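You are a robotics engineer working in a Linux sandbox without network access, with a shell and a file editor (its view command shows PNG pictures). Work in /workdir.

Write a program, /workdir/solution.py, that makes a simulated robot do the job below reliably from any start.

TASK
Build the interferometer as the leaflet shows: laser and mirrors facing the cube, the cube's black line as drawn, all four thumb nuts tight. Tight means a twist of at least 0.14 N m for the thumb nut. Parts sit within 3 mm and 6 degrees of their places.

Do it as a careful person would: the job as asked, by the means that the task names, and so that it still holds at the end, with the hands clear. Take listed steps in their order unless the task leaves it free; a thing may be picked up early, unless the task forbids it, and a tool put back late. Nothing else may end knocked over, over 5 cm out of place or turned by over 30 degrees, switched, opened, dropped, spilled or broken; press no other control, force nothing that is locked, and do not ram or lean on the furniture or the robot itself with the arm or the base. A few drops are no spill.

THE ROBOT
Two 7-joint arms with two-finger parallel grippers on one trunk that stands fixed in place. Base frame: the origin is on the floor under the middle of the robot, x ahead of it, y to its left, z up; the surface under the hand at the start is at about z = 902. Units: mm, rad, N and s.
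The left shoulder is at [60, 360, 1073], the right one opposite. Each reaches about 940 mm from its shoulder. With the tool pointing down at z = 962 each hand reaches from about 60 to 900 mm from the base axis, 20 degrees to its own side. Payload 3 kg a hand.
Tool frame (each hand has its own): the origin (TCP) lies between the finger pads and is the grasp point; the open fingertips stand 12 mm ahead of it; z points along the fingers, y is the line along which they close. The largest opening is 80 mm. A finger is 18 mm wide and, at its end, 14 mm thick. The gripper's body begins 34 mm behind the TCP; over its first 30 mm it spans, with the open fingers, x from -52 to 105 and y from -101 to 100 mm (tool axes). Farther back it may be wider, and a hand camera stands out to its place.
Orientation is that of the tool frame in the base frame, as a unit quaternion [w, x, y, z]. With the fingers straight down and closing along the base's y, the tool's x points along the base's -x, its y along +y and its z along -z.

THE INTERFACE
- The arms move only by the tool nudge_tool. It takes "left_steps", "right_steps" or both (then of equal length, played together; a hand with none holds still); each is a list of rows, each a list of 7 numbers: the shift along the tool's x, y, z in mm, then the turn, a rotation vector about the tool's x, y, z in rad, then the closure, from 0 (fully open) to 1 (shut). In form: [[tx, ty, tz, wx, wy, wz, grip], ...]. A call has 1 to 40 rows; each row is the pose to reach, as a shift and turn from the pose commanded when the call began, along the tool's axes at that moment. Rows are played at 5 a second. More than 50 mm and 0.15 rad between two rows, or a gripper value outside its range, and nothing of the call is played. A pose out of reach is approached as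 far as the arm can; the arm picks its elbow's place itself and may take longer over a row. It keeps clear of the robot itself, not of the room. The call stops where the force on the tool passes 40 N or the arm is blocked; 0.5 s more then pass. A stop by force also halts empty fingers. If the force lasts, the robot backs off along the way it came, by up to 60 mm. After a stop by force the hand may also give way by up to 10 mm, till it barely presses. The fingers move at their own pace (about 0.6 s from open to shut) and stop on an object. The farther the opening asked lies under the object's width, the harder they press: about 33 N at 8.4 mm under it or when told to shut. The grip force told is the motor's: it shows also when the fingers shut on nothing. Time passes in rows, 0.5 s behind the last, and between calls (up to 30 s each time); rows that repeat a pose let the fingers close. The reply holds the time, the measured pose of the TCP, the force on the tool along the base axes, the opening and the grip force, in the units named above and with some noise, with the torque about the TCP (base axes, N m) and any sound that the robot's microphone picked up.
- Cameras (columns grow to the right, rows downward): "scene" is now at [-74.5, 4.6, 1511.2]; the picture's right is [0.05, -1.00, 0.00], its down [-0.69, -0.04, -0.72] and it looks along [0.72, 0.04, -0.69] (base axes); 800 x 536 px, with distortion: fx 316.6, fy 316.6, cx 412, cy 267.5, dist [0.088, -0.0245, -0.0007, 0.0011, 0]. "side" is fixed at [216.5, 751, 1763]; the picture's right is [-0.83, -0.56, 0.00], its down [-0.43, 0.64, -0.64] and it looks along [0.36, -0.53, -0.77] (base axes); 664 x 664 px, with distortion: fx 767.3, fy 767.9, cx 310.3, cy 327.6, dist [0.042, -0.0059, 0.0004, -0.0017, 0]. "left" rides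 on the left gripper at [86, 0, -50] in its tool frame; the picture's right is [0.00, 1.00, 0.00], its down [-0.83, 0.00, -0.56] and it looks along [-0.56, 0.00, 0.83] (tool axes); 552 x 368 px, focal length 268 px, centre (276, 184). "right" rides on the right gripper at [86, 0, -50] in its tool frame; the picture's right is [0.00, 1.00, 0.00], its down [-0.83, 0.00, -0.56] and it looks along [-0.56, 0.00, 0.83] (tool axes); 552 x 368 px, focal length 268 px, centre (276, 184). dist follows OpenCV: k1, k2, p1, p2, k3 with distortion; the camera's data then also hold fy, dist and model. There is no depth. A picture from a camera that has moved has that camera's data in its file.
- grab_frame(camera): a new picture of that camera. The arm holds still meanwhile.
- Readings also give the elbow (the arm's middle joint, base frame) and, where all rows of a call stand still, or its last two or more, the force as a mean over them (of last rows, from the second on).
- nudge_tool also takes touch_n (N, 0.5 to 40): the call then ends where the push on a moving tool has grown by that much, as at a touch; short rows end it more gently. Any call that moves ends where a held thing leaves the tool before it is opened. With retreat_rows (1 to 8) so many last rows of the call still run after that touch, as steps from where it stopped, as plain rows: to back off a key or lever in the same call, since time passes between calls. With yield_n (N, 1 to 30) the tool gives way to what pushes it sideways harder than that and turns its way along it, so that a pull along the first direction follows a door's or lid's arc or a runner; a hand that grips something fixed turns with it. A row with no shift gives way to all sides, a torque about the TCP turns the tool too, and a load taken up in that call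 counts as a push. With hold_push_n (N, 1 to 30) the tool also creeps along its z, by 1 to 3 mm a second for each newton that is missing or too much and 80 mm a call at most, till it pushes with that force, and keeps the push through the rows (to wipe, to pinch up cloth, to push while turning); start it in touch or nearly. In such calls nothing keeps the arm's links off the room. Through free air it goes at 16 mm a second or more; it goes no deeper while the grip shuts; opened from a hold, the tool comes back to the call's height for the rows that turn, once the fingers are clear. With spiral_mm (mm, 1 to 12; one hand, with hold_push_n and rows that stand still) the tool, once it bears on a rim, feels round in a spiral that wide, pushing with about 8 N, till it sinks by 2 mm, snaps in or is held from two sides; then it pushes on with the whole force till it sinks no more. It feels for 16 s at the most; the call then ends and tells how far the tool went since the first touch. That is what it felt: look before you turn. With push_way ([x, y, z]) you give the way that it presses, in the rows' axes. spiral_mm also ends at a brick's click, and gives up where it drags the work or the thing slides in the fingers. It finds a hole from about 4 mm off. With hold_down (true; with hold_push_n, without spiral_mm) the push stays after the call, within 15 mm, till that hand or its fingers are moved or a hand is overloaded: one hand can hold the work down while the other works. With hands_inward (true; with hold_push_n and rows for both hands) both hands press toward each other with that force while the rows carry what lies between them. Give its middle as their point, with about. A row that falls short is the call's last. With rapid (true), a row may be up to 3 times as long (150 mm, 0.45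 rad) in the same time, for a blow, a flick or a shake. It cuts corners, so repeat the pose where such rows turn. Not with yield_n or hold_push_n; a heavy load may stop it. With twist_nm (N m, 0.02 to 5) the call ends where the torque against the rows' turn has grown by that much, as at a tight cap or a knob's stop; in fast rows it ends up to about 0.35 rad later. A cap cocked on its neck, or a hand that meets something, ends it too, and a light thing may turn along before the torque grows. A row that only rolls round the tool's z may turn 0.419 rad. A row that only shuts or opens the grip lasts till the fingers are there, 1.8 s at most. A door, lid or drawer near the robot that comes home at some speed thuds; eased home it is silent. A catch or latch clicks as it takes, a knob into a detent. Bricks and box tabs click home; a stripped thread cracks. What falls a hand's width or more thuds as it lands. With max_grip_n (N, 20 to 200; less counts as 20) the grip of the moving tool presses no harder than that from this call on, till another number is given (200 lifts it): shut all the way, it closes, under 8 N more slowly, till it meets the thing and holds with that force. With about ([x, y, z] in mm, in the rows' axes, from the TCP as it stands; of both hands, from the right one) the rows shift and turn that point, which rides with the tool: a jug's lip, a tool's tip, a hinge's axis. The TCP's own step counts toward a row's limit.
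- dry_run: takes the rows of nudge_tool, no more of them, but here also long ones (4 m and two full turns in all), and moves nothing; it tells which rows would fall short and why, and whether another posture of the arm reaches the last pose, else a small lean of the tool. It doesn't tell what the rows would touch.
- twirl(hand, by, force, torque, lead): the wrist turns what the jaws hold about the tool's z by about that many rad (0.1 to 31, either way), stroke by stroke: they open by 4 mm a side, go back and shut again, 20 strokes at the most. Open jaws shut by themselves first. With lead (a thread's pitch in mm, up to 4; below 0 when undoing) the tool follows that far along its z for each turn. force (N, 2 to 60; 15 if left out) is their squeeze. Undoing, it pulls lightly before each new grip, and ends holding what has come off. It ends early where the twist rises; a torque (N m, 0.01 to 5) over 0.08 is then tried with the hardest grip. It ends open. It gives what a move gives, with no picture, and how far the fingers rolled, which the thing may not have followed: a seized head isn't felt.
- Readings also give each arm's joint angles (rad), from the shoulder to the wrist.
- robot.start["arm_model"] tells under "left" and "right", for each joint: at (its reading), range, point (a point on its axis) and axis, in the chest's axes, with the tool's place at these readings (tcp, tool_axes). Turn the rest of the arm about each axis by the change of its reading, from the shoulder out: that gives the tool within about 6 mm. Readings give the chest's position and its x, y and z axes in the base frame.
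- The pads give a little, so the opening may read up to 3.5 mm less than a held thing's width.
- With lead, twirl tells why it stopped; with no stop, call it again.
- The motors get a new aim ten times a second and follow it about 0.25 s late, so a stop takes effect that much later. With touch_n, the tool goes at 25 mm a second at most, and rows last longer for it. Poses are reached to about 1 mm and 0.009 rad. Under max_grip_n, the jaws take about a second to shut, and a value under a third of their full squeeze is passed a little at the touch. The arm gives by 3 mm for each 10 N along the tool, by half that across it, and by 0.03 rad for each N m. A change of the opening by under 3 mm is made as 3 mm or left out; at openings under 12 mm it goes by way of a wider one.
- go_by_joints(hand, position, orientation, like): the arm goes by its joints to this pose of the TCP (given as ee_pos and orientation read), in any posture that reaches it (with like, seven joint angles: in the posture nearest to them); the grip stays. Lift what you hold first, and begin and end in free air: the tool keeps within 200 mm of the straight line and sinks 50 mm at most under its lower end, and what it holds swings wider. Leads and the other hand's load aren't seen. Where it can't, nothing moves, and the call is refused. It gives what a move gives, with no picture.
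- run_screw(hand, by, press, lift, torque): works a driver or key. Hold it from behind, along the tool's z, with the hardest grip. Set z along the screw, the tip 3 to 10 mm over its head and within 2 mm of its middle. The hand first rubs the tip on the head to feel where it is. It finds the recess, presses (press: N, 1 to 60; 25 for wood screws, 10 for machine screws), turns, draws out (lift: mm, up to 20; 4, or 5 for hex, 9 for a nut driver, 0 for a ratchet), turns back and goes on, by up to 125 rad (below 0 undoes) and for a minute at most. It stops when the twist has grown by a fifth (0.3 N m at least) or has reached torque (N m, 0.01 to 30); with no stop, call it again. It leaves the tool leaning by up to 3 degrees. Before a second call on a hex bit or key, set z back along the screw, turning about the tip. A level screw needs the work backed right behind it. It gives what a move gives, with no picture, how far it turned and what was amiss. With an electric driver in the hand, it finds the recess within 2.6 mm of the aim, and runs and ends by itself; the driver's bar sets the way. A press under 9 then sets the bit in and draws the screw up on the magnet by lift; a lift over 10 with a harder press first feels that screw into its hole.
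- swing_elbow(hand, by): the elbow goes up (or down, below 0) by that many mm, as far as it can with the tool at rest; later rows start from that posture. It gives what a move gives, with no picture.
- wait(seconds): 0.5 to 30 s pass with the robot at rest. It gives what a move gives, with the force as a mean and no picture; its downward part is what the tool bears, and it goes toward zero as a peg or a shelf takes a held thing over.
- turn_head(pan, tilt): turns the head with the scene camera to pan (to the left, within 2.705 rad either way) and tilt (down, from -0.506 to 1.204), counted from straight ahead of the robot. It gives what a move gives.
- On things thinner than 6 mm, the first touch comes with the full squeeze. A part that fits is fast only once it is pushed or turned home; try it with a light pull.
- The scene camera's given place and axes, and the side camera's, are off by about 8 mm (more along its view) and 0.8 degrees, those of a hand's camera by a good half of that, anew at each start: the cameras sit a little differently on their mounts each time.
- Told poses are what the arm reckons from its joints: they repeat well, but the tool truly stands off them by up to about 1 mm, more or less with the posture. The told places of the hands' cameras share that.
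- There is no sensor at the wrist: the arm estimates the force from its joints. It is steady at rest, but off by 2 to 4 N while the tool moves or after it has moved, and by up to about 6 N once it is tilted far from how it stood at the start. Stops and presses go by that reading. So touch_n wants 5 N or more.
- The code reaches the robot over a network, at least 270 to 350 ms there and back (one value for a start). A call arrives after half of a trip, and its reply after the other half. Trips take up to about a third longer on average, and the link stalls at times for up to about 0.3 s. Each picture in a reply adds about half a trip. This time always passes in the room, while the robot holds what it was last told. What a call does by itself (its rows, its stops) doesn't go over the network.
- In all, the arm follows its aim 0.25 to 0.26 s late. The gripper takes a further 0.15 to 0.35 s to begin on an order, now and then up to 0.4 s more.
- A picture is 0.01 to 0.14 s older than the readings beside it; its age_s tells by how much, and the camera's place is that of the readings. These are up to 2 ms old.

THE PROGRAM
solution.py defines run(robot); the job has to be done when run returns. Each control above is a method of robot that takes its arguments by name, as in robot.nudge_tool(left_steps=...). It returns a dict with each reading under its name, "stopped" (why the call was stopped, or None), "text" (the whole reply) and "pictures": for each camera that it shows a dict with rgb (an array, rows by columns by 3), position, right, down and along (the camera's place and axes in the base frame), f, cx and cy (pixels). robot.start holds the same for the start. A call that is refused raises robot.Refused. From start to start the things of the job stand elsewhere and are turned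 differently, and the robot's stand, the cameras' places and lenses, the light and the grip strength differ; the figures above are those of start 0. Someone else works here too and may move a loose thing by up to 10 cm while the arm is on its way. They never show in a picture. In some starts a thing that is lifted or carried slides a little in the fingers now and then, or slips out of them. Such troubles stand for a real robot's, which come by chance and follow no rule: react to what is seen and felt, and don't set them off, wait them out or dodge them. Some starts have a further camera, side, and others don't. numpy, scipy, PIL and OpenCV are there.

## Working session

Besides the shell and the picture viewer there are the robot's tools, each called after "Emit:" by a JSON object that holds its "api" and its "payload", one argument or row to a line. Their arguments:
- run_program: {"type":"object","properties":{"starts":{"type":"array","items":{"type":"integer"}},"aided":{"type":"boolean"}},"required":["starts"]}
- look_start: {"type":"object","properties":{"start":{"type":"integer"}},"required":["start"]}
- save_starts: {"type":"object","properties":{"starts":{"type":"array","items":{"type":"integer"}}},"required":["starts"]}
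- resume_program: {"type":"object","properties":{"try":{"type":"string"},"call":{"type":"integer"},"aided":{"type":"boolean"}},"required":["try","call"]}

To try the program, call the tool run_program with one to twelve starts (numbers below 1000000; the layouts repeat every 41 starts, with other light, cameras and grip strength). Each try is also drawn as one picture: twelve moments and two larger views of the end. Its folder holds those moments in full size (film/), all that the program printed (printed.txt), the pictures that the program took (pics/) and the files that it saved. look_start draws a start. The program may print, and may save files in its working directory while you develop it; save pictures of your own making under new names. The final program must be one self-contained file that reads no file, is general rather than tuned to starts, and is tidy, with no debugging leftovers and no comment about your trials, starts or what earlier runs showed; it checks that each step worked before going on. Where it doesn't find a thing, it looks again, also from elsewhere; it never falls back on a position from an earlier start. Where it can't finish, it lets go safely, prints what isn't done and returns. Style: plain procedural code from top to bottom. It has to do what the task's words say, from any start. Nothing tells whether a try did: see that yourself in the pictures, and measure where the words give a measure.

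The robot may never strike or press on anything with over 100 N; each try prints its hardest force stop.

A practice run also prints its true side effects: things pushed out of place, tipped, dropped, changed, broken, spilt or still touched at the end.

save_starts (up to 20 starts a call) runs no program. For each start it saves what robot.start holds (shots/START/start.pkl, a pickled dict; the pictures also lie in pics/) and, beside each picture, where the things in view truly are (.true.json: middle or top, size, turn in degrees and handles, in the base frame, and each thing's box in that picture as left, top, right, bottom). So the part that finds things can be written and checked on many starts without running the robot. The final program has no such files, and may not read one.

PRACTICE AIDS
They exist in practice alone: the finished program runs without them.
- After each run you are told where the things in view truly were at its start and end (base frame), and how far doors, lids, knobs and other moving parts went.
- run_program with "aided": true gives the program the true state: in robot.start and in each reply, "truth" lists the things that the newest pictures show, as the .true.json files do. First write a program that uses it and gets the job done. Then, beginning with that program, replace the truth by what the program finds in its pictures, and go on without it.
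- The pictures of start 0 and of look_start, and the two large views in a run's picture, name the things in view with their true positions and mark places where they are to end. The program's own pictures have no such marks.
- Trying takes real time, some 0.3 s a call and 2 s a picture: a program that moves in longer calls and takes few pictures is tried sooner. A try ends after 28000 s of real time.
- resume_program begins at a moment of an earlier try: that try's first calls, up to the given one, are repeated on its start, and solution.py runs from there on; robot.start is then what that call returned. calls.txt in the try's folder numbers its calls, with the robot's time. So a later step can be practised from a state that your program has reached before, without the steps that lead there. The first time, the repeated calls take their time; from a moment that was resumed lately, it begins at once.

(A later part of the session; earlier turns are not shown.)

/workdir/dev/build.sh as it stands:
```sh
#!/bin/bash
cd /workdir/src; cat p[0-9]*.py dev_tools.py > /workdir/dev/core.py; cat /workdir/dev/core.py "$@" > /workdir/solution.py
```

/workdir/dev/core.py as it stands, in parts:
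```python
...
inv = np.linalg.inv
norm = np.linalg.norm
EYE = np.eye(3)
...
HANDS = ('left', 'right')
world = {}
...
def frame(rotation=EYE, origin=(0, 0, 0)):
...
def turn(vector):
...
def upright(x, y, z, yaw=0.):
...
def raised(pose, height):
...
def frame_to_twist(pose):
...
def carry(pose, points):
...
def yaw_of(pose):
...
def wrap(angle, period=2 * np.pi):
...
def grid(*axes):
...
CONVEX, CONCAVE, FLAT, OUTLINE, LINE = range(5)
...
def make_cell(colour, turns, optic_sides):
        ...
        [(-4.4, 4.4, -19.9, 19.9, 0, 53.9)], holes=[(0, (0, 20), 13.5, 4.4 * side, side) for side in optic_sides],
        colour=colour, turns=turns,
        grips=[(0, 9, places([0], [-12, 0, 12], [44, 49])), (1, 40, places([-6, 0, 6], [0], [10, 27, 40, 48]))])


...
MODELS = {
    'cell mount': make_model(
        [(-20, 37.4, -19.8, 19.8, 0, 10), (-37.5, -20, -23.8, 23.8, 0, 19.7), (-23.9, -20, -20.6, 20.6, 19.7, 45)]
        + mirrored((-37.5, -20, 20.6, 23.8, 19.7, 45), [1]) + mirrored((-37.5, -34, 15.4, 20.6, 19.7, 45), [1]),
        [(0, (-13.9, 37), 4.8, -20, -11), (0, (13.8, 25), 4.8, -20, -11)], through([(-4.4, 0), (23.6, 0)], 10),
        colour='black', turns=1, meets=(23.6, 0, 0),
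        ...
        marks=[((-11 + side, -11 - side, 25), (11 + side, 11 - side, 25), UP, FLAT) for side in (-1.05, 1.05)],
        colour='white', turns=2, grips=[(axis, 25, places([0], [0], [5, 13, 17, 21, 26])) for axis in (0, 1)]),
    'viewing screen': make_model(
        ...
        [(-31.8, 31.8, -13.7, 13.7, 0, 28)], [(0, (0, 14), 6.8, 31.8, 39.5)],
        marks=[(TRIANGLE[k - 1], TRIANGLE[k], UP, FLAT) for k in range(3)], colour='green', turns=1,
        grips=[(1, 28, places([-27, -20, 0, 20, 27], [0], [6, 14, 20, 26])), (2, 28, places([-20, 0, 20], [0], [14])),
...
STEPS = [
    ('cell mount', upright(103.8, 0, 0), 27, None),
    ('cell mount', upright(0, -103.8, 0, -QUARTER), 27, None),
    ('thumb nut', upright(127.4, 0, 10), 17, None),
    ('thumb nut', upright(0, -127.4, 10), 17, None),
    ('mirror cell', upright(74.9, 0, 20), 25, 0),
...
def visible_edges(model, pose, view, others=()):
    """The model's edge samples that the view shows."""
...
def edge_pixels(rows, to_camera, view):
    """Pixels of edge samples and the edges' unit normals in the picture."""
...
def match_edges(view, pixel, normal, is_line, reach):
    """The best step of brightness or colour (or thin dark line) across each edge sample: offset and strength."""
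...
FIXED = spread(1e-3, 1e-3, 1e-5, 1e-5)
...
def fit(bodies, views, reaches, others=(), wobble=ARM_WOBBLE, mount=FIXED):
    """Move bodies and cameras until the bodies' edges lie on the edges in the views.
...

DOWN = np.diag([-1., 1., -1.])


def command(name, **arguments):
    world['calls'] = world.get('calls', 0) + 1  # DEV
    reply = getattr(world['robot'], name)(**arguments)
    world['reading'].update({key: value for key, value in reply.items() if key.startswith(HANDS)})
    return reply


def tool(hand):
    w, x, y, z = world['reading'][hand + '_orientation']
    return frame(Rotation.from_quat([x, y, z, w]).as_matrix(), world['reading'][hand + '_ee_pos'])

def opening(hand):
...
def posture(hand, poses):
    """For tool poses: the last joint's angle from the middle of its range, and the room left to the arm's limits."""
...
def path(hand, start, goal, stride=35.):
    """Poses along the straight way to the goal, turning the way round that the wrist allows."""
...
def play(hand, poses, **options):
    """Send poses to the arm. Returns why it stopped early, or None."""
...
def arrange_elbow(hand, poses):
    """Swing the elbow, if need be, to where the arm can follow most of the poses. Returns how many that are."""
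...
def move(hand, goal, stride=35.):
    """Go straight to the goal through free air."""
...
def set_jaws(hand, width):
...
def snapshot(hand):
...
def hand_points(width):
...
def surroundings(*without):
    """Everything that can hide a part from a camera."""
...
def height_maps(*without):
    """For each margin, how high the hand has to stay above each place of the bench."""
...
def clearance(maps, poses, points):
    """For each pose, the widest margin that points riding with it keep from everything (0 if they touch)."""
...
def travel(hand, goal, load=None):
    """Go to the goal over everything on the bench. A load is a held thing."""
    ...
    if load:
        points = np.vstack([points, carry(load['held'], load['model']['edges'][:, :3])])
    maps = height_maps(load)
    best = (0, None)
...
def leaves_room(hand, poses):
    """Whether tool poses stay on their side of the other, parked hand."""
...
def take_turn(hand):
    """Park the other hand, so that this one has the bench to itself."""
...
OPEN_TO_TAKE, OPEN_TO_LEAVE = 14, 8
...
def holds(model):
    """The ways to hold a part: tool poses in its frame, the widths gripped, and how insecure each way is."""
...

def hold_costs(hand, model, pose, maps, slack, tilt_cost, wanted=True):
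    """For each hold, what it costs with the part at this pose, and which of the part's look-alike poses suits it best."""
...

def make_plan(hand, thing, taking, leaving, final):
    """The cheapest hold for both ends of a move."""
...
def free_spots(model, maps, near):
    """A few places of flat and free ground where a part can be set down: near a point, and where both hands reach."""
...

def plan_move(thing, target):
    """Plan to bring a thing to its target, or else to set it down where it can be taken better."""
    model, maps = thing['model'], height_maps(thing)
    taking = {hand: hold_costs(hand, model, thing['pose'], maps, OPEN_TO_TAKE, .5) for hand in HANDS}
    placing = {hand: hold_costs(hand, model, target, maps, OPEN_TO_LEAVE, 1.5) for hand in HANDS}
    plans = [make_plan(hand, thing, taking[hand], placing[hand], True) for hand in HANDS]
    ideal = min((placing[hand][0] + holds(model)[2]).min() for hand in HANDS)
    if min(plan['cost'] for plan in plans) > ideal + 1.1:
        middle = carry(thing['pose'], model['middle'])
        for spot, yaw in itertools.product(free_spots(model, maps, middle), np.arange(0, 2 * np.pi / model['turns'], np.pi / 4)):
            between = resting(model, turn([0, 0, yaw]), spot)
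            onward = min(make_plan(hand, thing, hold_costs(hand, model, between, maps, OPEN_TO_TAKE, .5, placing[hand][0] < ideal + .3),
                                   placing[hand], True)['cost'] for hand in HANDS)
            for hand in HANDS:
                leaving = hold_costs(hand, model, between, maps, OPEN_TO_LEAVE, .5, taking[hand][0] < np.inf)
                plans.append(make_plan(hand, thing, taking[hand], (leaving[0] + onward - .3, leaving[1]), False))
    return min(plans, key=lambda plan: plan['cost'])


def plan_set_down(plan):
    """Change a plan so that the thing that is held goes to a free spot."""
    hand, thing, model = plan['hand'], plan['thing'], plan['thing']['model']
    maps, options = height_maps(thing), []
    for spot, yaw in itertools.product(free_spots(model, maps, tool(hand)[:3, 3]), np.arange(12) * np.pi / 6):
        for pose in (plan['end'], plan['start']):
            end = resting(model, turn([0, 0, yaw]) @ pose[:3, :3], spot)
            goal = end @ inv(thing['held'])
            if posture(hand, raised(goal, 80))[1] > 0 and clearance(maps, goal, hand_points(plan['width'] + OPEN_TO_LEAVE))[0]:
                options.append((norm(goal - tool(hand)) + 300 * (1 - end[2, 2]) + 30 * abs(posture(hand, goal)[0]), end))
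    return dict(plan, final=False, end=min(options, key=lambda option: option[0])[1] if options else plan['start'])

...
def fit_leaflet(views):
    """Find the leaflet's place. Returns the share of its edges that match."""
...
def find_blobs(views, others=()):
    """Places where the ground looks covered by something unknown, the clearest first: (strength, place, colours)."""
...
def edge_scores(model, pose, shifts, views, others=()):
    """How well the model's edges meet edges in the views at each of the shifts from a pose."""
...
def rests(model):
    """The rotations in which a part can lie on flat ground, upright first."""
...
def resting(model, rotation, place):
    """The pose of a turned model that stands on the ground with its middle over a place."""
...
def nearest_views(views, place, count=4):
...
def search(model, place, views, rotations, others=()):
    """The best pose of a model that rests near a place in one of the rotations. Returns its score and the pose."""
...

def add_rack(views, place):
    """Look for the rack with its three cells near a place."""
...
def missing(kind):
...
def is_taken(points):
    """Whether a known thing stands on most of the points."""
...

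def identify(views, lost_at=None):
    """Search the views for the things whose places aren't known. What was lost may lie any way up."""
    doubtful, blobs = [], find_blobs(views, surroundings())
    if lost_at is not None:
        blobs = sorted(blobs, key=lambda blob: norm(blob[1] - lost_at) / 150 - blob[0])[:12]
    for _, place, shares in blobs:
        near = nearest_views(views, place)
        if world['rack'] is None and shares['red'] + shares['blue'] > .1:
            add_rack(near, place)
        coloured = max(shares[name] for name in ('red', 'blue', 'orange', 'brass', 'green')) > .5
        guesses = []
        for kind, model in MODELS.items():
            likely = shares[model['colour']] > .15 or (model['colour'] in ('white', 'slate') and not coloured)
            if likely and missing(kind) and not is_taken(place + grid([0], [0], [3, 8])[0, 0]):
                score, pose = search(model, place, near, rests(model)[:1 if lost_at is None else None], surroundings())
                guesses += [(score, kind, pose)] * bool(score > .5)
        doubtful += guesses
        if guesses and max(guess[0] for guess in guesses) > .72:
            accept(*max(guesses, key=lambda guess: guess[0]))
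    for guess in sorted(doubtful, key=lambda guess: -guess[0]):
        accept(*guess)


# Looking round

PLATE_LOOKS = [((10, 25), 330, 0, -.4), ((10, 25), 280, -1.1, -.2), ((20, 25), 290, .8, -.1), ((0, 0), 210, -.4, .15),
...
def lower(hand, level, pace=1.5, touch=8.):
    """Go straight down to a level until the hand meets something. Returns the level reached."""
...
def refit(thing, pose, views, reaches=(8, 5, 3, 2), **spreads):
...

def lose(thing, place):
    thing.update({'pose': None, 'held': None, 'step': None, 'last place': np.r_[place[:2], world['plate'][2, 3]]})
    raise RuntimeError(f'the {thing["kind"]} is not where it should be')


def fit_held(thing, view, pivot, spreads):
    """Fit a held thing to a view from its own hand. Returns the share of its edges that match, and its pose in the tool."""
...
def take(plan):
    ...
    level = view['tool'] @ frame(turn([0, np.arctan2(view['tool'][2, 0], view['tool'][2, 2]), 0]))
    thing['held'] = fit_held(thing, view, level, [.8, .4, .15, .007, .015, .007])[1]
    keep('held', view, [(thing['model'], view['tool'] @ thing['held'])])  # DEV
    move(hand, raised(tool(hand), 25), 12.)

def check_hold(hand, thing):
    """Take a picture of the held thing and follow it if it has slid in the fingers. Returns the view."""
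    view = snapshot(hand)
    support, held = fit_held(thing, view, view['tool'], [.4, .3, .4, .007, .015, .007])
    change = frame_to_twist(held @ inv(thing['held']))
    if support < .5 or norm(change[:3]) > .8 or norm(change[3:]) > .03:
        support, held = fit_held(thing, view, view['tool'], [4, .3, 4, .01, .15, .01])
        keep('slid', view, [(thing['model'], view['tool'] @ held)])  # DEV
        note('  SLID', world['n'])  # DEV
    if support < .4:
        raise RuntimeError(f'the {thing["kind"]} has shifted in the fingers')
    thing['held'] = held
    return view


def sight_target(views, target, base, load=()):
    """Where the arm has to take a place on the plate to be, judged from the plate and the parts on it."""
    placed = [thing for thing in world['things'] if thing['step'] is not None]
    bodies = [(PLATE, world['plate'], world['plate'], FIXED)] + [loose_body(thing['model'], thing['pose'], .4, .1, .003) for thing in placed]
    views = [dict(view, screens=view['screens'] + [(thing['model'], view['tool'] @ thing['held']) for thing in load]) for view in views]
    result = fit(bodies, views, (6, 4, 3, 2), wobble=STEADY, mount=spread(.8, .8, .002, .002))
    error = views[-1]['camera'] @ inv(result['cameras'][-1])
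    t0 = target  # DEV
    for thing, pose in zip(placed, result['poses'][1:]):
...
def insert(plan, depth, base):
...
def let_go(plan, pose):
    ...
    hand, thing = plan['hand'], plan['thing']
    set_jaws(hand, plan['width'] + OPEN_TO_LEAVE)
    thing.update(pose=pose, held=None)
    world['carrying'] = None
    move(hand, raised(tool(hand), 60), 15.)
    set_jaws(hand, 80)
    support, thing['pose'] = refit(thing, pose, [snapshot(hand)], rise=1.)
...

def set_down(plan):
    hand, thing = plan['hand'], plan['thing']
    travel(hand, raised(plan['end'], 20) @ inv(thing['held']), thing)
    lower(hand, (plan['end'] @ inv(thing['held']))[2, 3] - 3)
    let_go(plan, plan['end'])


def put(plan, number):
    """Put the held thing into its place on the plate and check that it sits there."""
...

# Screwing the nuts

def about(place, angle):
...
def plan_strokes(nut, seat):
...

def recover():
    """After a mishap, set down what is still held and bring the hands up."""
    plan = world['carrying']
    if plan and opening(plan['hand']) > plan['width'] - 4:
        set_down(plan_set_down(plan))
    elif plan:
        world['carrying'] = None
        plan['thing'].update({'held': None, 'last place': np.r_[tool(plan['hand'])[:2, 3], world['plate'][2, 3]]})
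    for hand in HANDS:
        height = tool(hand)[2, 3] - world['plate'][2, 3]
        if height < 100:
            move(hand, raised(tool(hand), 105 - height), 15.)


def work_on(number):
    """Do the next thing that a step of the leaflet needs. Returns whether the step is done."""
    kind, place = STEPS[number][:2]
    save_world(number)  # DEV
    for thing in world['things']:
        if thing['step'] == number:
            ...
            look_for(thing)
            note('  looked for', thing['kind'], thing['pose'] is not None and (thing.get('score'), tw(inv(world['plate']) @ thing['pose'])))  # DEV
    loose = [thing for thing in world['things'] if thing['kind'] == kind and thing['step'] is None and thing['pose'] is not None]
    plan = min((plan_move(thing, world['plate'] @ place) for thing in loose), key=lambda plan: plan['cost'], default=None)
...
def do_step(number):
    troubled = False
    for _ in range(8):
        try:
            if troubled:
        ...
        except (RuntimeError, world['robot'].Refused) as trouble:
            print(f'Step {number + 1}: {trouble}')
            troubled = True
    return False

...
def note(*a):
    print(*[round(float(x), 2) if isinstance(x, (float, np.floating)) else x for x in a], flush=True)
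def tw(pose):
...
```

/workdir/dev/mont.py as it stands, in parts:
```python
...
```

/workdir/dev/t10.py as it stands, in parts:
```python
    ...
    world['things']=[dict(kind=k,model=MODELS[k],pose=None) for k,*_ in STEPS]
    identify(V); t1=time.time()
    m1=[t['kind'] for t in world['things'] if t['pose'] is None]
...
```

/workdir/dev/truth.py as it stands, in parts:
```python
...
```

View /workdir/v/a.png

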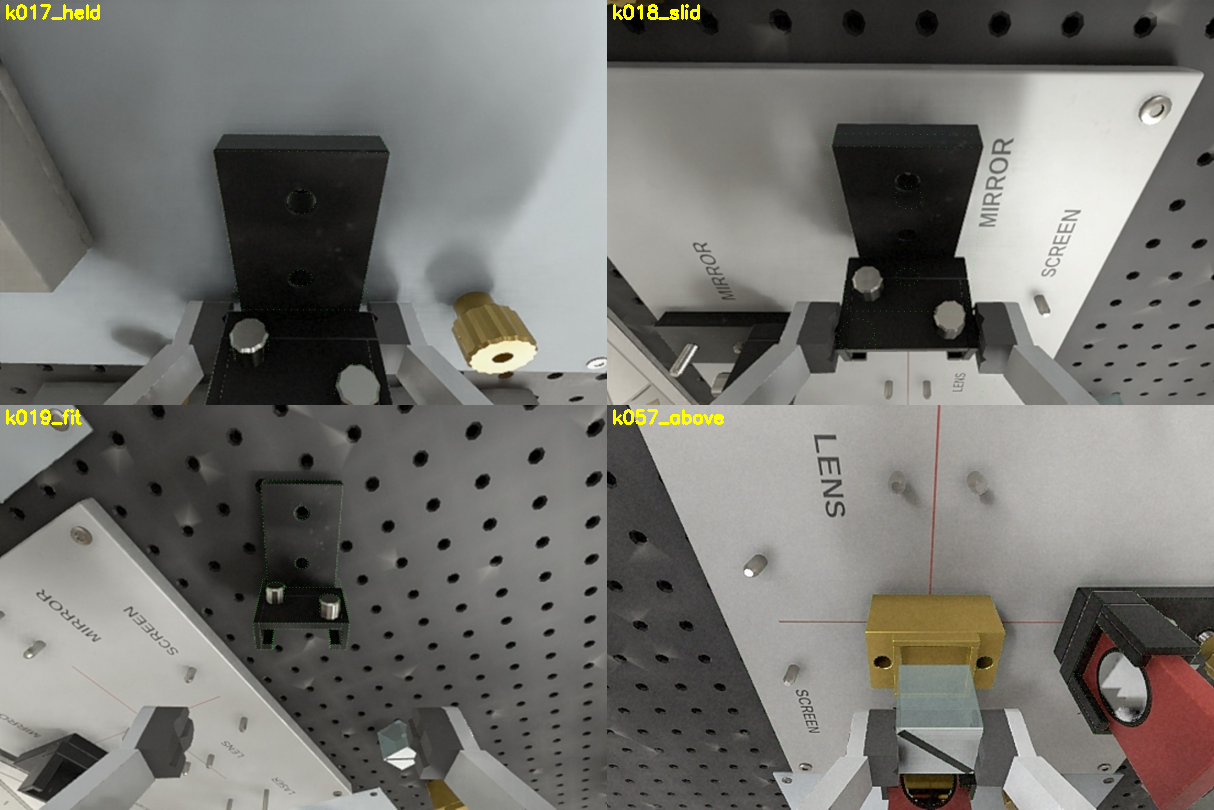

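```bash
cd /workdir; cp -r src /tmp/src_016; python - <<'EOF'
import re
def sub(p, a, b):
    s=open(p).read(); assert s.count(a)==1, (p, a, s.count(a)); open(p,'w').write(s.replace(a,b))
def swap(p, name, new):
    s=open(p).read()
    m=re.search(r'^def %s\(.*?(?=^\S|\Z)'%name, s[s.index('def %s('%name):].replace('\n', '\n', 1), re.S|re.M)
    i=s.index('def %s('%name); j=re.search(r'\n\n\n(?=\S)|\Z', s[i:]).start()+i
    open(p,'w').write(s[:i]+new.strip('\n')+s[j:])
open('dev/edit.py','w').write('''import re
def sub(p, a, b):
    p='/workdir/src/'+p+'.py'; s=open(p).read(); assert s.count(a)==1, (p, a, s.count(a)); open(p,'w').write(s.replace(a,b))
def swap(p, name, new):
    p='/workdir/src/'+p+'.py'; s=open(p).read()
    i=s.index('\\ndef %s('%name)+1; j=re.search(r'\\n\\n\\n(?=\\S)|\\n*\\Z', s[i:]).start()+i
    open(p,'w').write(s[:i]+new.strip('\\n')+s[j:])
''')
EOF
cat > /tmp/e1.py <<'EOF'
import sys; sys.path.insert(0,'/workdir/dev')
from edit import *
sub('dev_tools', """    print(*[round(float(x), 2) if isinstance(x, (float, np.floating)) else x for x in a], flush=True)""",
"""    with open('log.txt', 'a') as f:
        print(*[round(float(x), 2) if isinstance(x, (float, np.floating)) else x for x in a], file=f)""")
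swap('p4','command','''
def command(name, **arguments):
    world['calls'] = world.get('calls', 0) + 1  # DEV
    reply = getattr(world['robot'], name)(**arguments)
    world['reading'].update({key: value for key, value in reply.items() if key.startswith(HANDS)})
    plan = world['carrying']
    if plan and (opening(plan['hand']) < EMPTY or 'left the tool' in (reply.get('stopped') or '')):
        raise RuntimeError(f'the {plan["thing"]["kind"]} slipped out of the fingers')
    return reply
''')
sub('p4', "DOWN = np.diag([-1., 1., -1.])\n", "DOWN = np.diag([-1., 1., -1.])\nEMPTY = 1.5\n")
sub('p5', """        points = np.vstack([points, carry(load['held'], load['model']['edges'][:, :3])])
""", """        outline = carry(load['held'], load['model']['edges'][::2, :3])
        points = np.vstack([points, outline, outline - 22 * start[2, :3]])
""")
# planning with other rests
swap('p6','hold_costs','''
def hold_costs(hand, model, pose, maps, slack, tilt_cost, wanted=True, lean=0.):
    """For each hold, what it costs with the part at this pose, and which of the part's look-alike poses suits it best.

    With a lean, hand and part are tipped by that angle about the line along which the fingers close.
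    """
    tools, widths, _ = holds(model)
    alike = np.array([pose @ upright(0, 0, 0, 2 * np.pi * k / model['turns']) for k in range(model['turns'])])
    poses = alike[:, None] @ (tools @ frame(turn([0, lean, 0])))
    tilt = np.arccos(np.clip(-poses[..., 2, 2], -1, 1))
    usable = (tilt < 1.15) & leaves_room(hand, poses) & wanted
    roll, room, margin = np.zeros((3,) + tilt.shape)
    roll[usable], room[usable] = posture(hand, poses[usable])
    room[usable] = np.minimum(room[usable], posture(hand, raised(poses[usable], 80))[1])
    for width in set(widths):
        chosen = (room > 0) & (widths == width)
        margin[chosen] = clearance(maps, poses[chosen], hand_points(min(width + slack, 80)))
    cost = tilt_cost * tilt + 1 / np.maximum(margin, 1) + .3 * np.maximum(1 - room / 25, 0) + .03 * abs(roll) + 2 * abs(lean)
    cost[margin == 0] = np.inf
    return cost.min(0), alike[cost.argmin(0)]
''')
swap('p6','make_plan','''
def make_plan(hand, thing, taking, leaving, final, lean=0.):
    """The cheapest hold for both ends of a move."""
    tools, widths, insecure = holds(thing['model'])
    cost = taking[0] + leaving[0] + insecure
    k = cost.argmin()
    return dict(cost=cost[k], hand=hand, thing=thing, hold=tools[k], width=widths[k], start=taking[1][k],
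                end=leaving[1][k], final=final, lean=lean)
''')
swap('p6','plan_move','''
def plan_move(thing, target):
    """Plan to bring a thing to its target, or else to set it down where and how it can be taken better."""
    model, maps = thing['model'], height_maps(thing)
    taking = {hand: hold_costs(hand, model, thing['pose'], maps, OPEN_TO_TAKE, .5) for hand in HANDS}
    placing = {hand: hold_costs(hand, model, target, maps, OPEN_TO_LEAVE, 1.5) for hand in HANDS}
    plans = [make_plan(hand, thing, taking[hand], placing[hand], True) for hand in HANDS]
    ideal = min((placing[hand][0] + holds(model)[2]).min() for hand in HANDS)
    if min(plan['cost'] for plan in plans) < ideal + 1.1:
        return min(plans, key=lambda plan: plan['cost'])
    standing = thing['pose'][2, 2]
    spots = free_spots(model, maps, carry(thing['pose'], model['middle']))
    for rest in rests(model):
        if rest[2, 2] < min(standing + .5, .99):
            continue
        period = 2 * np.pi / (model['turns'] if rest[2, 2] > .99 else 1)
        for spot, yaw in itertools.product(spots, np.arange(0, period, np.pi / 4)):
            between = resting(model, turn([0, 0, yaw]) @ rest, spot)
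            onward = 4.
            for hand in HANDS:
                again = hold_costs(hand, model, between, maps, OPEN_TO_TAKE, .5, placing[hand][0] < ideal + .5)
                onward = min(onward, make_plan(hand, thing, again, placing[hand], True)['cost'])
            onward += .002 * norm(spot - world['plate'][:3, 3]) * (onward == 4) - .3
            for hand, lean in itertools.product(HANDS, (0,) if standing > .9 else (0, -.2, .2)):
                cost, ends = hold_costs(hand, model, between, maps, OPEN_TO_LEAVE, .5, taking[hand][0] < np.inf, lean)
                plans.append(make_plan(hand, thing, taking[hand], (cost + onward, ends), False, lean))
    return min(plans, key=lambda plan: plan['cost'])
''')
sub('p6', "    return dict(plan, final=False, end=min(", "    return dict(plan, final=False, lean=0., end=min(")
# finding
sub('p7', '''def add_rack(views, place):''', '''def right_way_round(model, pose, views, others):
    """Of the poses that give a part the same outline, the one whose marks and rims the views bear out best."""
    options = []
    for rotation in Rotation.create_group('O').as_matrix():
        flip = frame(rotation, model['middle'] - rotation @ model['middle'])
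        if norm(carry(flip, model['corners'])[:, None] - model['corners'], axis=2).min(1).max() < 1.5:
            evidence = .1 * (pose @ flip)[2, 2]
            for view in views:
                rows = visible_edges(model, pose @ flip, view, others)
                rows = rows[rows[:, 12] == FLAT]
                if len(rows):
                    offset, strength = match_edges(view, *edge_pixels(rows, inv(view['camera']) @ pose @ flip, view), rows[:, 12] == LINE, 2)
                    evidence += (strength ** 2 / (strength ** 2 + 36) * (abs(offset) < 1.2) - .35).sum()
            options.append((evidence, pose @ flip))
    note('  ways', np.array(sorted(o[0] for o in options)).round())  # DEV
    return max(options, key=lambda option: option[0])[1]


def add_rack(views, place):''')
swap('p7','accept','''
def accept(score, kind, pose, views):
    """Give a pose to a missing thing of this kind, unless another thing stands there."""
    model = MODELS[kind]
    if missing(kind) and not is_taken(carry(pose, model['edges'][:, :3])):
        if model.get('marked'):
            pose = right_way_round(model, pose, views, surroundings())
        note('  found', kind, score, tw(inv(world['plate']) @ pose))  # DEV
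        keep('found', views[0], [(model, pose)])  # DEV
        missing(kind)[0]['pose'] = pose
''')
swap('p7','identify','''
def identify(views, lost_at=None):
    """Search the views for the things whose places aren't known. What isn't found standing, or was lost, may lie any way up."""
    blobs = find_blobs(views, surroundings())
    if lost_at is not None:
        blobs = sorted(blobs, key=lambda blob: norm(blob[1] - lost_at) / 150 - blob[0])[:12]
    for any_way_up in [False] * (lost_at is None) + [True]:
        doubtful = []
        for _, place, shares in blobs:
            near = nearest_views(views, place)
            if world['rack'] is None and shares['red'] + shares['blue'] > .1:
                add_rack(near, place)
            coloured = max(shares[name] for name in ('red', 'blue', 'orange', 'brass', 'green')) > .5
            guesses = []
            for kind, model in MODELS.items():
                likely = shares[model['colour']] > .15 or (model['colour'] in ('white', 'slate') and not coloured)
                if likely and missing(kind) and not is_taken(place + grid([0], [0], [3, 8])[0, 0]):
                    score, pose = search(model, place, near, rests(model) if any_way_up else [EYE], surroundings())
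                    guesses += [(score, kind, pose, near)] * bool(score > .5)
            doubtful += guesses
            if guesses and max(guess[0] for guess in guesses) > (.72 if any_way_up else .66):
                accept(*max(guesses, key=lambda guess: guess[0]))
    for guess in sorted(doubtful, key=lambda guess: -guess[0]):
        accept(*guess)
''')
sub('p2', "        colour=colour, turns=turns,\n", "        colour=colour, turns=turns, marked=True,\n")
sub('p2', "        colour='white', turns=2, grips=[(axis, 25,", "        colour='white', turns=2, marked=True,\n        grips=[(axis, 25,")
sub('p2', "colour='green', turns=1,", "colour='green', turns=1, marked=True,")
# holding
swap('p8','check_hold','''
def check_hold(hand, thing):
    """Take a picture of the held thing and follow it if it has slid in the fingers. Returns the view."""
    view, model = snapshot(hand), thing['model']
    support, held = fit_held(thing, thing['held'], view, view['tool'], [.4, .3, .4, .007, .015, .007])
    change = frame_to_twist(held @ inv(thing['held']))
    if support < .8 * thing['support'] or norm(change[:3]) > .8 or norm(change[3:]) > .03:
        shifts = grid(np.arange(-6, 7), [0], np.arange(-3, 4)).reshape(-1, 3)
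        tries = []
        for sunk, angle in itertools.product(np.arange(0, 43, 6), np.arange(-.6, .61, .06)):
            pose = raised(view['tool'] @ frame(turn([0, angle, 0])) @ thing['held'], -sunk)
            scores = edge_scores(model, pose, shifts @ view['tool'][:3, :3].T, [view], surroundings(thing))
            tries.append((scores.max(), frame(EYE, shifts[scores.argmax()]) @ inv(view['tool']) @ pose))
        guesses = [thing['held']] + [guess for _, guess in sorted(tries, key=lambda item: -item[0])[:6]]
        fits = [fit_held(thing, guess, view, view['tool'], [3, .3, 3, .01, .1, .01]) for guess in guesses]
        support, held = max(fits + [(support + .04, held)], key=lambda item: item[0])
        keep('slid', view, [(thing['model'], view['tool'] @ held)])  # DEV
        note('  SLID', world['n'], support, tw(held @ inv(thing['held'])))  # DEV
    if support < .4:
        raise RuntimeError(f'the {thing["kind"]} has shifted in the fingers')
    thing.update(held=held, support=support)
    return view
''')
swap('p8','fit_held','''
def fit_held(thing, held, view, pivot, spreads):
    """Fit a held thing to a view from its own hand. Returns the share of its edges that match, and its pose in the tool."""
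    result = fit([(thing['model'], view['tool'] @ held, pivot, np.array(spreads))], [view], (10, 6, 4, 3, 2),
                 surroundings(thing), wobble=FIXED)
    note('  held', opening(view['hand']), result['support'][0], result['seen'][0], tw(inv(view['tool']) @ result['poses'][0] @ inv(thing['held'])))  # DEV
    return result['support'][0], inv(view['tool']) @ result['poses'][0]
''')
sub('p8', "    thing['held'] = fit_held(thing, view, level, [.8, .4, .15, .007, .015, .007])[1]\n",
 "    thing['support'], thing['held'] = fit_held(thing, thing['held'], view, level, [.8, .4, .15, .007, .015, .007])\n")
swap('p8','lose','''
def lose(thing, place):
    thing.update({'pose': None, 'held': None, 'step': None, 'last place': np.r_[place[:2], world['plate'][2, 3]]})
    raise RuntimeError(f'the {thing["kind"]} is not where it should be')
''')
sub('p8', """    set_jaws(hand, plan['width'] + OPEN_TO_LEAVE)
    thing.update(pose=pose, held=None)
    world['carrying'] = None
""", """    thing.update(pose=pose, held=None)
    world['carrying'] = None
    set_jaws(hand, plan['width'] + OPEN_TO_LEAVE)
""")
swap('p8','set_down','''
def set_down(plan):
    hand, thing = plan['hand'], plan['thing']
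    goal = plan['end'] @ inv(thing['held']) @ frame(turn([0, plan['lean'], 0]))
    travel(hand, raised(goal, 45), thing)
    lower(hand, goal[2, 3] - 4, 2.5)
    let_go(plan, plan['end'])
''')
swap('p8','screw','''
def stroke(hand, start, stud, angle):
    """Let go of a nut, turn back, grip it and turn it clockwise by an angle."""
    world['closure'][hand] = 1 - NUT_OPENING / 80
    stopped = play(hand, [tool(hand), *path(hand, tool(hand), start)])
    world['closure'][hand] = 1.
    if stopped or play(hand, [about(stud, -part) @ tool(hand) for part in np.linspace(0, angle, int(angle / .14) + 2)]):
        raise RuntimeError('the hand met something while turning a nut')
    if abs(opening(hand) - 21) > 3:
        raise RuntimeError('the nut is not between the fingers')


def release_twist(hand):
    """Let go of a nut. The drop in the torque reading, which is only steady at rest, is the twist that the nut bore."""
    before = world['reading'][hand + '_wrist_torque'][2]
    set_jaws(hand, NUT_OPENING)
    return before - world['reading'][hand + '_wrist_torque'][2]


def screw(nut, seat):
    """Run a nut down its stud, tighten it, and check its twist and its height."""
    hand, start, length = plan_strokes(nut, seat)
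    if hand is None:
        raise RuntimeError('there is no room to turn the nut')
    note('  strokes', hand, length, np.degrees(np.arccos(-start[2, 2])))  # DEV
    take_turn(hand)
    travel(hand, raised(start, 50))
    arrange_elbow(hand, [start] + [about(seat[:3, 3], -angle) @ start for angle in np.arange(0, length, .2)])
    error = sight_target([snapshot(hand)], seat, None) @ inv(seat)
    start, stud = error @ start, (error @ seat)[:3, 3]
    set_jaws(hand, NUT_OPENING)
    play(hand, [raised(start, 45)])
    if lower(hand, start[2, 3], 3.) > start[2, 3] + 3:
        raise RuntimeError('the fingers do not get round the nut')
    for _ in range(int(2 * np.pi * (nut['pose'][2, 3] - seat[2, 3] + .3) / length) + 1):
        stroke(hand, start, stud, length)
    twist = 0.
    for angle in np.minimum([.3, .43, .17, .56] * 2, length):
        stroke(hand, start, stud, angle)
        twist = release_twist(hand)
        note('  twist', angle, twist)  # DEV
        if twist > TIGHT + .02:
            break
    move(hand, raised(tool(hand), 60), 15.)
    set_jaws(hand, 80)
    pose = refit(nut, error @ seat, [snapshot(hand)], shift=.2, rise=3.)[1]
    height = pose[2, 3] - stud[2]
    nut.update(pose=raised(seat, np.clip(height, .5, 6)), tight=height < 1.5 and twist > TIGHT)
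    if not nut['tight']:
        raise RuntimeError('the nut is not tight yet')
    nut['pose'] = seat
''')
sub('p8', "# Screwing the nuts\n", "# Screwing the nuts, whose thread has a pitch of 1 mm\n\nTIGHT, NUT_OPENING = .14, 32\n\n")
swap('p8','recover','''
def recover():
    """After a mishap, set down what is still held, open the fingers and bring the hands up."""
    plan, world['carrying'] = world['carrying'], None
    if plan:
        hand, thing = plan['hand'], plan['thing']
        set_jaws(hand, 0)
        if opening(hand) > EMPTY:
            world['carrying'] = plan
            set_down(plan_set_down(plan))
        else:
            thing.update({'held': None, 'last place': np.r_[tool(hand)[:2, 3], world['plate'][2, 3]]})
    for hand in HANDS:
        height = tool(hand)[2, 3] - world['plate'][2, 3]
        if world['closure'][hand] == 1:
            set_jaws(hand, opening(hand) + OPEN_TO_LEAVE)
        if height < 125:
            move(hand, raised(tool(hand), 130 - height), 15.)
''')
sub('p8', "            note('  looked for', thing['kind'], thing['pose'] is not None and (thing.get('score'), tw(inv(world['plate']) @ thing['pose'])))  # DEV\n", "")
sub('p8', "    for _ in range(8):\n        try:", "    for _ in range(16):\n        try:")
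sub('p8', "            print(f'Step {number + 1}: {trouble}')\n", "            print(f'Step {number + 1}: {trouble}')\n            note(f'TROUBLE Step {number + 1}: {trouble}', world['calls'], tw(inv(world['plate']) @ tool('left'))[:3], tw(inv(world['plate']) @ tool('right'))[:3])  # DEV\n")
EOF
python /tmp/e1.py && dev/build.sh && cd dev && cat t10.py | head -40
```

```text
from data import *
import time
for s in map(int,sys.argv[1:]):
    V,sc=cached(s); t0=time.time(); sup=fit_leaflet(V); T=true_things(s)
    world['things']=[dict(kind=k,model=MODELS[k],pose=None) for k,*_ in STEPS]
    identify(V); t1=time.time()
    m1=[t['kind'] for t in world['things'] if t['pose'] is None]
    if m1: identify(V,True)
    out=[]
    for t in world['things']:
        if t['pose'] is None: out.append('MISSING '+t['kind']); continue
        X=t['pose']; m=t['model']
        e=min((norm((X-Y)[:3,3]),abs(np.degrees(wrap(yaw_of(X)-yaw_of(Y),2*np.pi/m['turns'])))) for k,Y,_ in T if k==t['kind'])
        if e[0]>2.5 or (e[1]>3 and m['turns']<9) or t.get('score',1)<.72: out.append('%s %.2f e%.1f %.1f'%(t['kind'],t.get('score',1),*e))
    print(s,round(t1-t0),round(time.time()-t1),m1,out,flush=True)
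```

```bash
cd /workdir/dev; cat > t10.py <<'EOF'
from data import *
import time
for s in map(int,sys.argv[1:]):
    V,sc=cached(s); t0=time.time(); sup=fit_leaflet(V); T=true_things(s)
    world['things']=[dict(kind=k,model=MODELS[k],pose=None) for k,*_ in STEPS]
    identify(V); t1=time.time()
    out=[]
    for t in world['things']:
        if t['pose'] is None: out.append('MISSING '+t['kind']); continue
        X=t['pose']; m=t['model']
        e=min((norm((X-Y)[:3,3]),abs(np.degrees(wrap(yaw_of(X)-yaw_of(Y),2*np.pi/m['turns'])))) for k,Y,_ in T if k==t['kind'])
        if e[0]>2.5 or (e[1]>3 and m['turns']<9) or X[2,2]<.99: out.append('%s e%.1f %.1f up%.2f'%(t['kind'],*e,X[2,2]))
    print(s,round(t1-t0),round(sup,2),out,flush=True)
EOF
cat > t14.py <<'EOF'
"""planning for toppled parts"""
from fake import *
import time
n=int(sys.argv[1]); rng=np.random.default_rng(n)
r=prepare(n)
for number,(kind,place,depth,base) in enumerate(STEPS):
    t=[t for t in world['things'] if t['kind']==kind and t['step'] is None][0]; m=t['model']; out=[]; t0=time.time()
    if number not in (1,3,5,12):
      for rest in rests(m)[1:]:
        spots=free_spots(m,height_maps(t),carry(world['plate'],[rng.uniform(-150,100),rng.uniform(-300,300),0]))
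        t['pose']=resting(m,turn([0,0,rng.uniform(0,6.28)])@rest,spots[0]); o='[%s]'%np.round(rest[2],1)
        for attempt in range(4):
            plan=plan_move(t,world['plate']@place); H=plan['hold']
            if plan['cost']==np.inf: o+=' INF'; break
            tl=np.degrees([np.arccos(-(plan[k]@H)[2,2]) for k in('start','end')])
            o+=' %d/%d%s'%(*tl.round(),'!' if plan['final'] else 'L' if plan['lean'] else '')
            t['pose']=plan['end']
            if plan['final']: break
        out.append(o)
      print(kind,round(time.time()-t0),*out,flush=True)
    t.update(pose=world['plate']@place,step=number)
EOF
mkdir -p /tmp/w; cd /tmp/w; export OMP_NUM_THREADS=1 PYTHONPATH=/workdir/dev; (timeout 550 python /workdir/dev/t10.py 1 2 5 7 9 20 > a.txt 2>&1 &) ; timeout 550 python /workdir/dev/t14.py 1; cat a.txt; grep ways log.txt | head -8
```

```text
Traceback (most recent call last):
  File "/workdir/dev/t10.py", line 1, in <module>
    from data import *
  File "/workdir/dev/data.py", line 2, in <module>
    from core import *
  File "/workdir/dev/core.py", line 8, in <module>
    import cv2
ModuleNotFoundError: No module named 'cv2'Traceback (most recent call last):
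  File "/workdir/dev/t14.py", line 2, in <module>
    from fake import *
  File "/workdir/dev/fake.py", line 2, in <module>
    from data import *
  File "/workdir/dev/data.py", line 2, in <module>
    from core import *
  File "/workdir/dev/core.py", line 8, in <module>
    import cv2
ModuleNotFoundError: No module named 'cv2'
grep: log.txt: No such file or directory
```

```bash
cd /tmp/w; export OMP_NUM_THREADS=1; (timeout 550 python /workdir/dev/t10.py 1 2 5 7 9 20 > a.txt 2>&1 &) ; timeout 550 python /workdir/dev/t14.py 1; cat a.txt; grep ways log.txt | head -8
```

```text
cell mount 6 [[-0.5 -0.1 -0.9]] INF [[-0.1  1.   0. ]] INF [[1. 0. 0.]] INF [[-0.1 -1.   0. ]] INF
thumb nut 17 [[-0.6  0.6  0.4]] 43/22 0/0! [[-0.7  0.7 -0. ]] 23/68L 0/0! [[ 0.  0. -1.]] INF
mirror cell 7 [[0. 1. 0.]] 30/60 0/0! [[-1.  0.  0.]] INF [[1. 0. 0.]] INF [[ 0. -1.  0.]] 15/75L 0/0! [[ 0.  0. -1.]] INF
prism table 7 [[1. 0. 0.]] 22/68L 38/38! [[0. 1. 0.]] 52/38! [[ 0.  0. -1.]] 60/30 38/52!
splitter cube 3 [[0. 1. 0.]] INF [[-1.  0.  0.]] INF [[ 0.  0. -1.]] INF
laser riser 10 [[0. 1. 0.]] 60/30 0/0! [[1. 0. 0.]] 23/68L 0/0! [[ 0.  0. -1.]] 52/38 38/52 0/0!
laser head 11 [[1. 0. 0.]] 30/60 0/0! [[ 0. -1.  0.]] INF [[0. 1. 0.]] INF [[ 0.  0. -1.]] 23/68L 38/52 0/0! [[-1.  0.  0.]] 38/52 0/0!
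clamp bridge 8 [[1. 0. 0.]] INF [[ 0. -1.  0.]] 60/30 0/0! [[ 0.  0. -1.]] 60/30 60/30 0/0!
thumb nut 27 [[-0.6  0.6  0.4]] 17/75L 0/0! [[-0.7  0.7 -0. ]] INF [[ 0.  0. -1.]] INF
lens holder 6 [[1. 0. 0.]] INF [[ 0.  0. -1.]] INF [[0. 1. 0.]] 23/68L 0/0!
lens cell 6 [[0. 1. 0.]] 15/75L 0/0! [[-1.  0.  0.]] INF [[ 0.  0. -1.]] INF
viewing screen 8 [[-0.   1.  -0.2]] INF [[ 1.   0.  -0.2]] 29/75L 0/0! [[ 0.  0. -1.]] 30/46 29/75L 0/0!
1 24 0.87 []
2 27 0.85 ['thumb nut e15.3 3.1 up-0.01']
5 29 0.86 []
7 33 0.86 []
  ways [-17.  -0.   0.  61.]
  ways [-16. -16. -13. -13. -12. -12.  -6.  -6.  -1.  -1.  -0.  -0.  -0.  -0.  -0.  -0.  -0.  -0.   0.   0.   0.   0.  80.  80.]
  ways [-0.  0.  8. 46.]
  ways [-24. -24. -18. -18. -15. -15.  -9.  -9.  -7.  -7.  -0.  -0.  -0.  -0.   0.   0.   0.   0.   5.   5.   5.   5.  68.  68.]
  ways [-27.  -0.   0.  48.]
  ways [-25. -25. -10. -10.  -9.  -9.  -9.  -9.  -6.  -6.  -3.  -3.  -0.  -0.  -0.  -0.   1.   1.   3.   3.   4.   4.  68.  68.]
  ways [-5. -0.  0. 44.]
  ways [-27. -27. -18. -18. -13. -13.  -4.  -4.  -4.  -4.  -0.  -0.  -0.  -0.   0.   0.   0.   0.  11.  11.  12.  12.  66.  66.]
```

```bash
cd /workdir; cat /tmp/w/a.txt | tail -2; dev/build.sh
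```

```text
5 29 0.86 []
7 33 0.86 []
```

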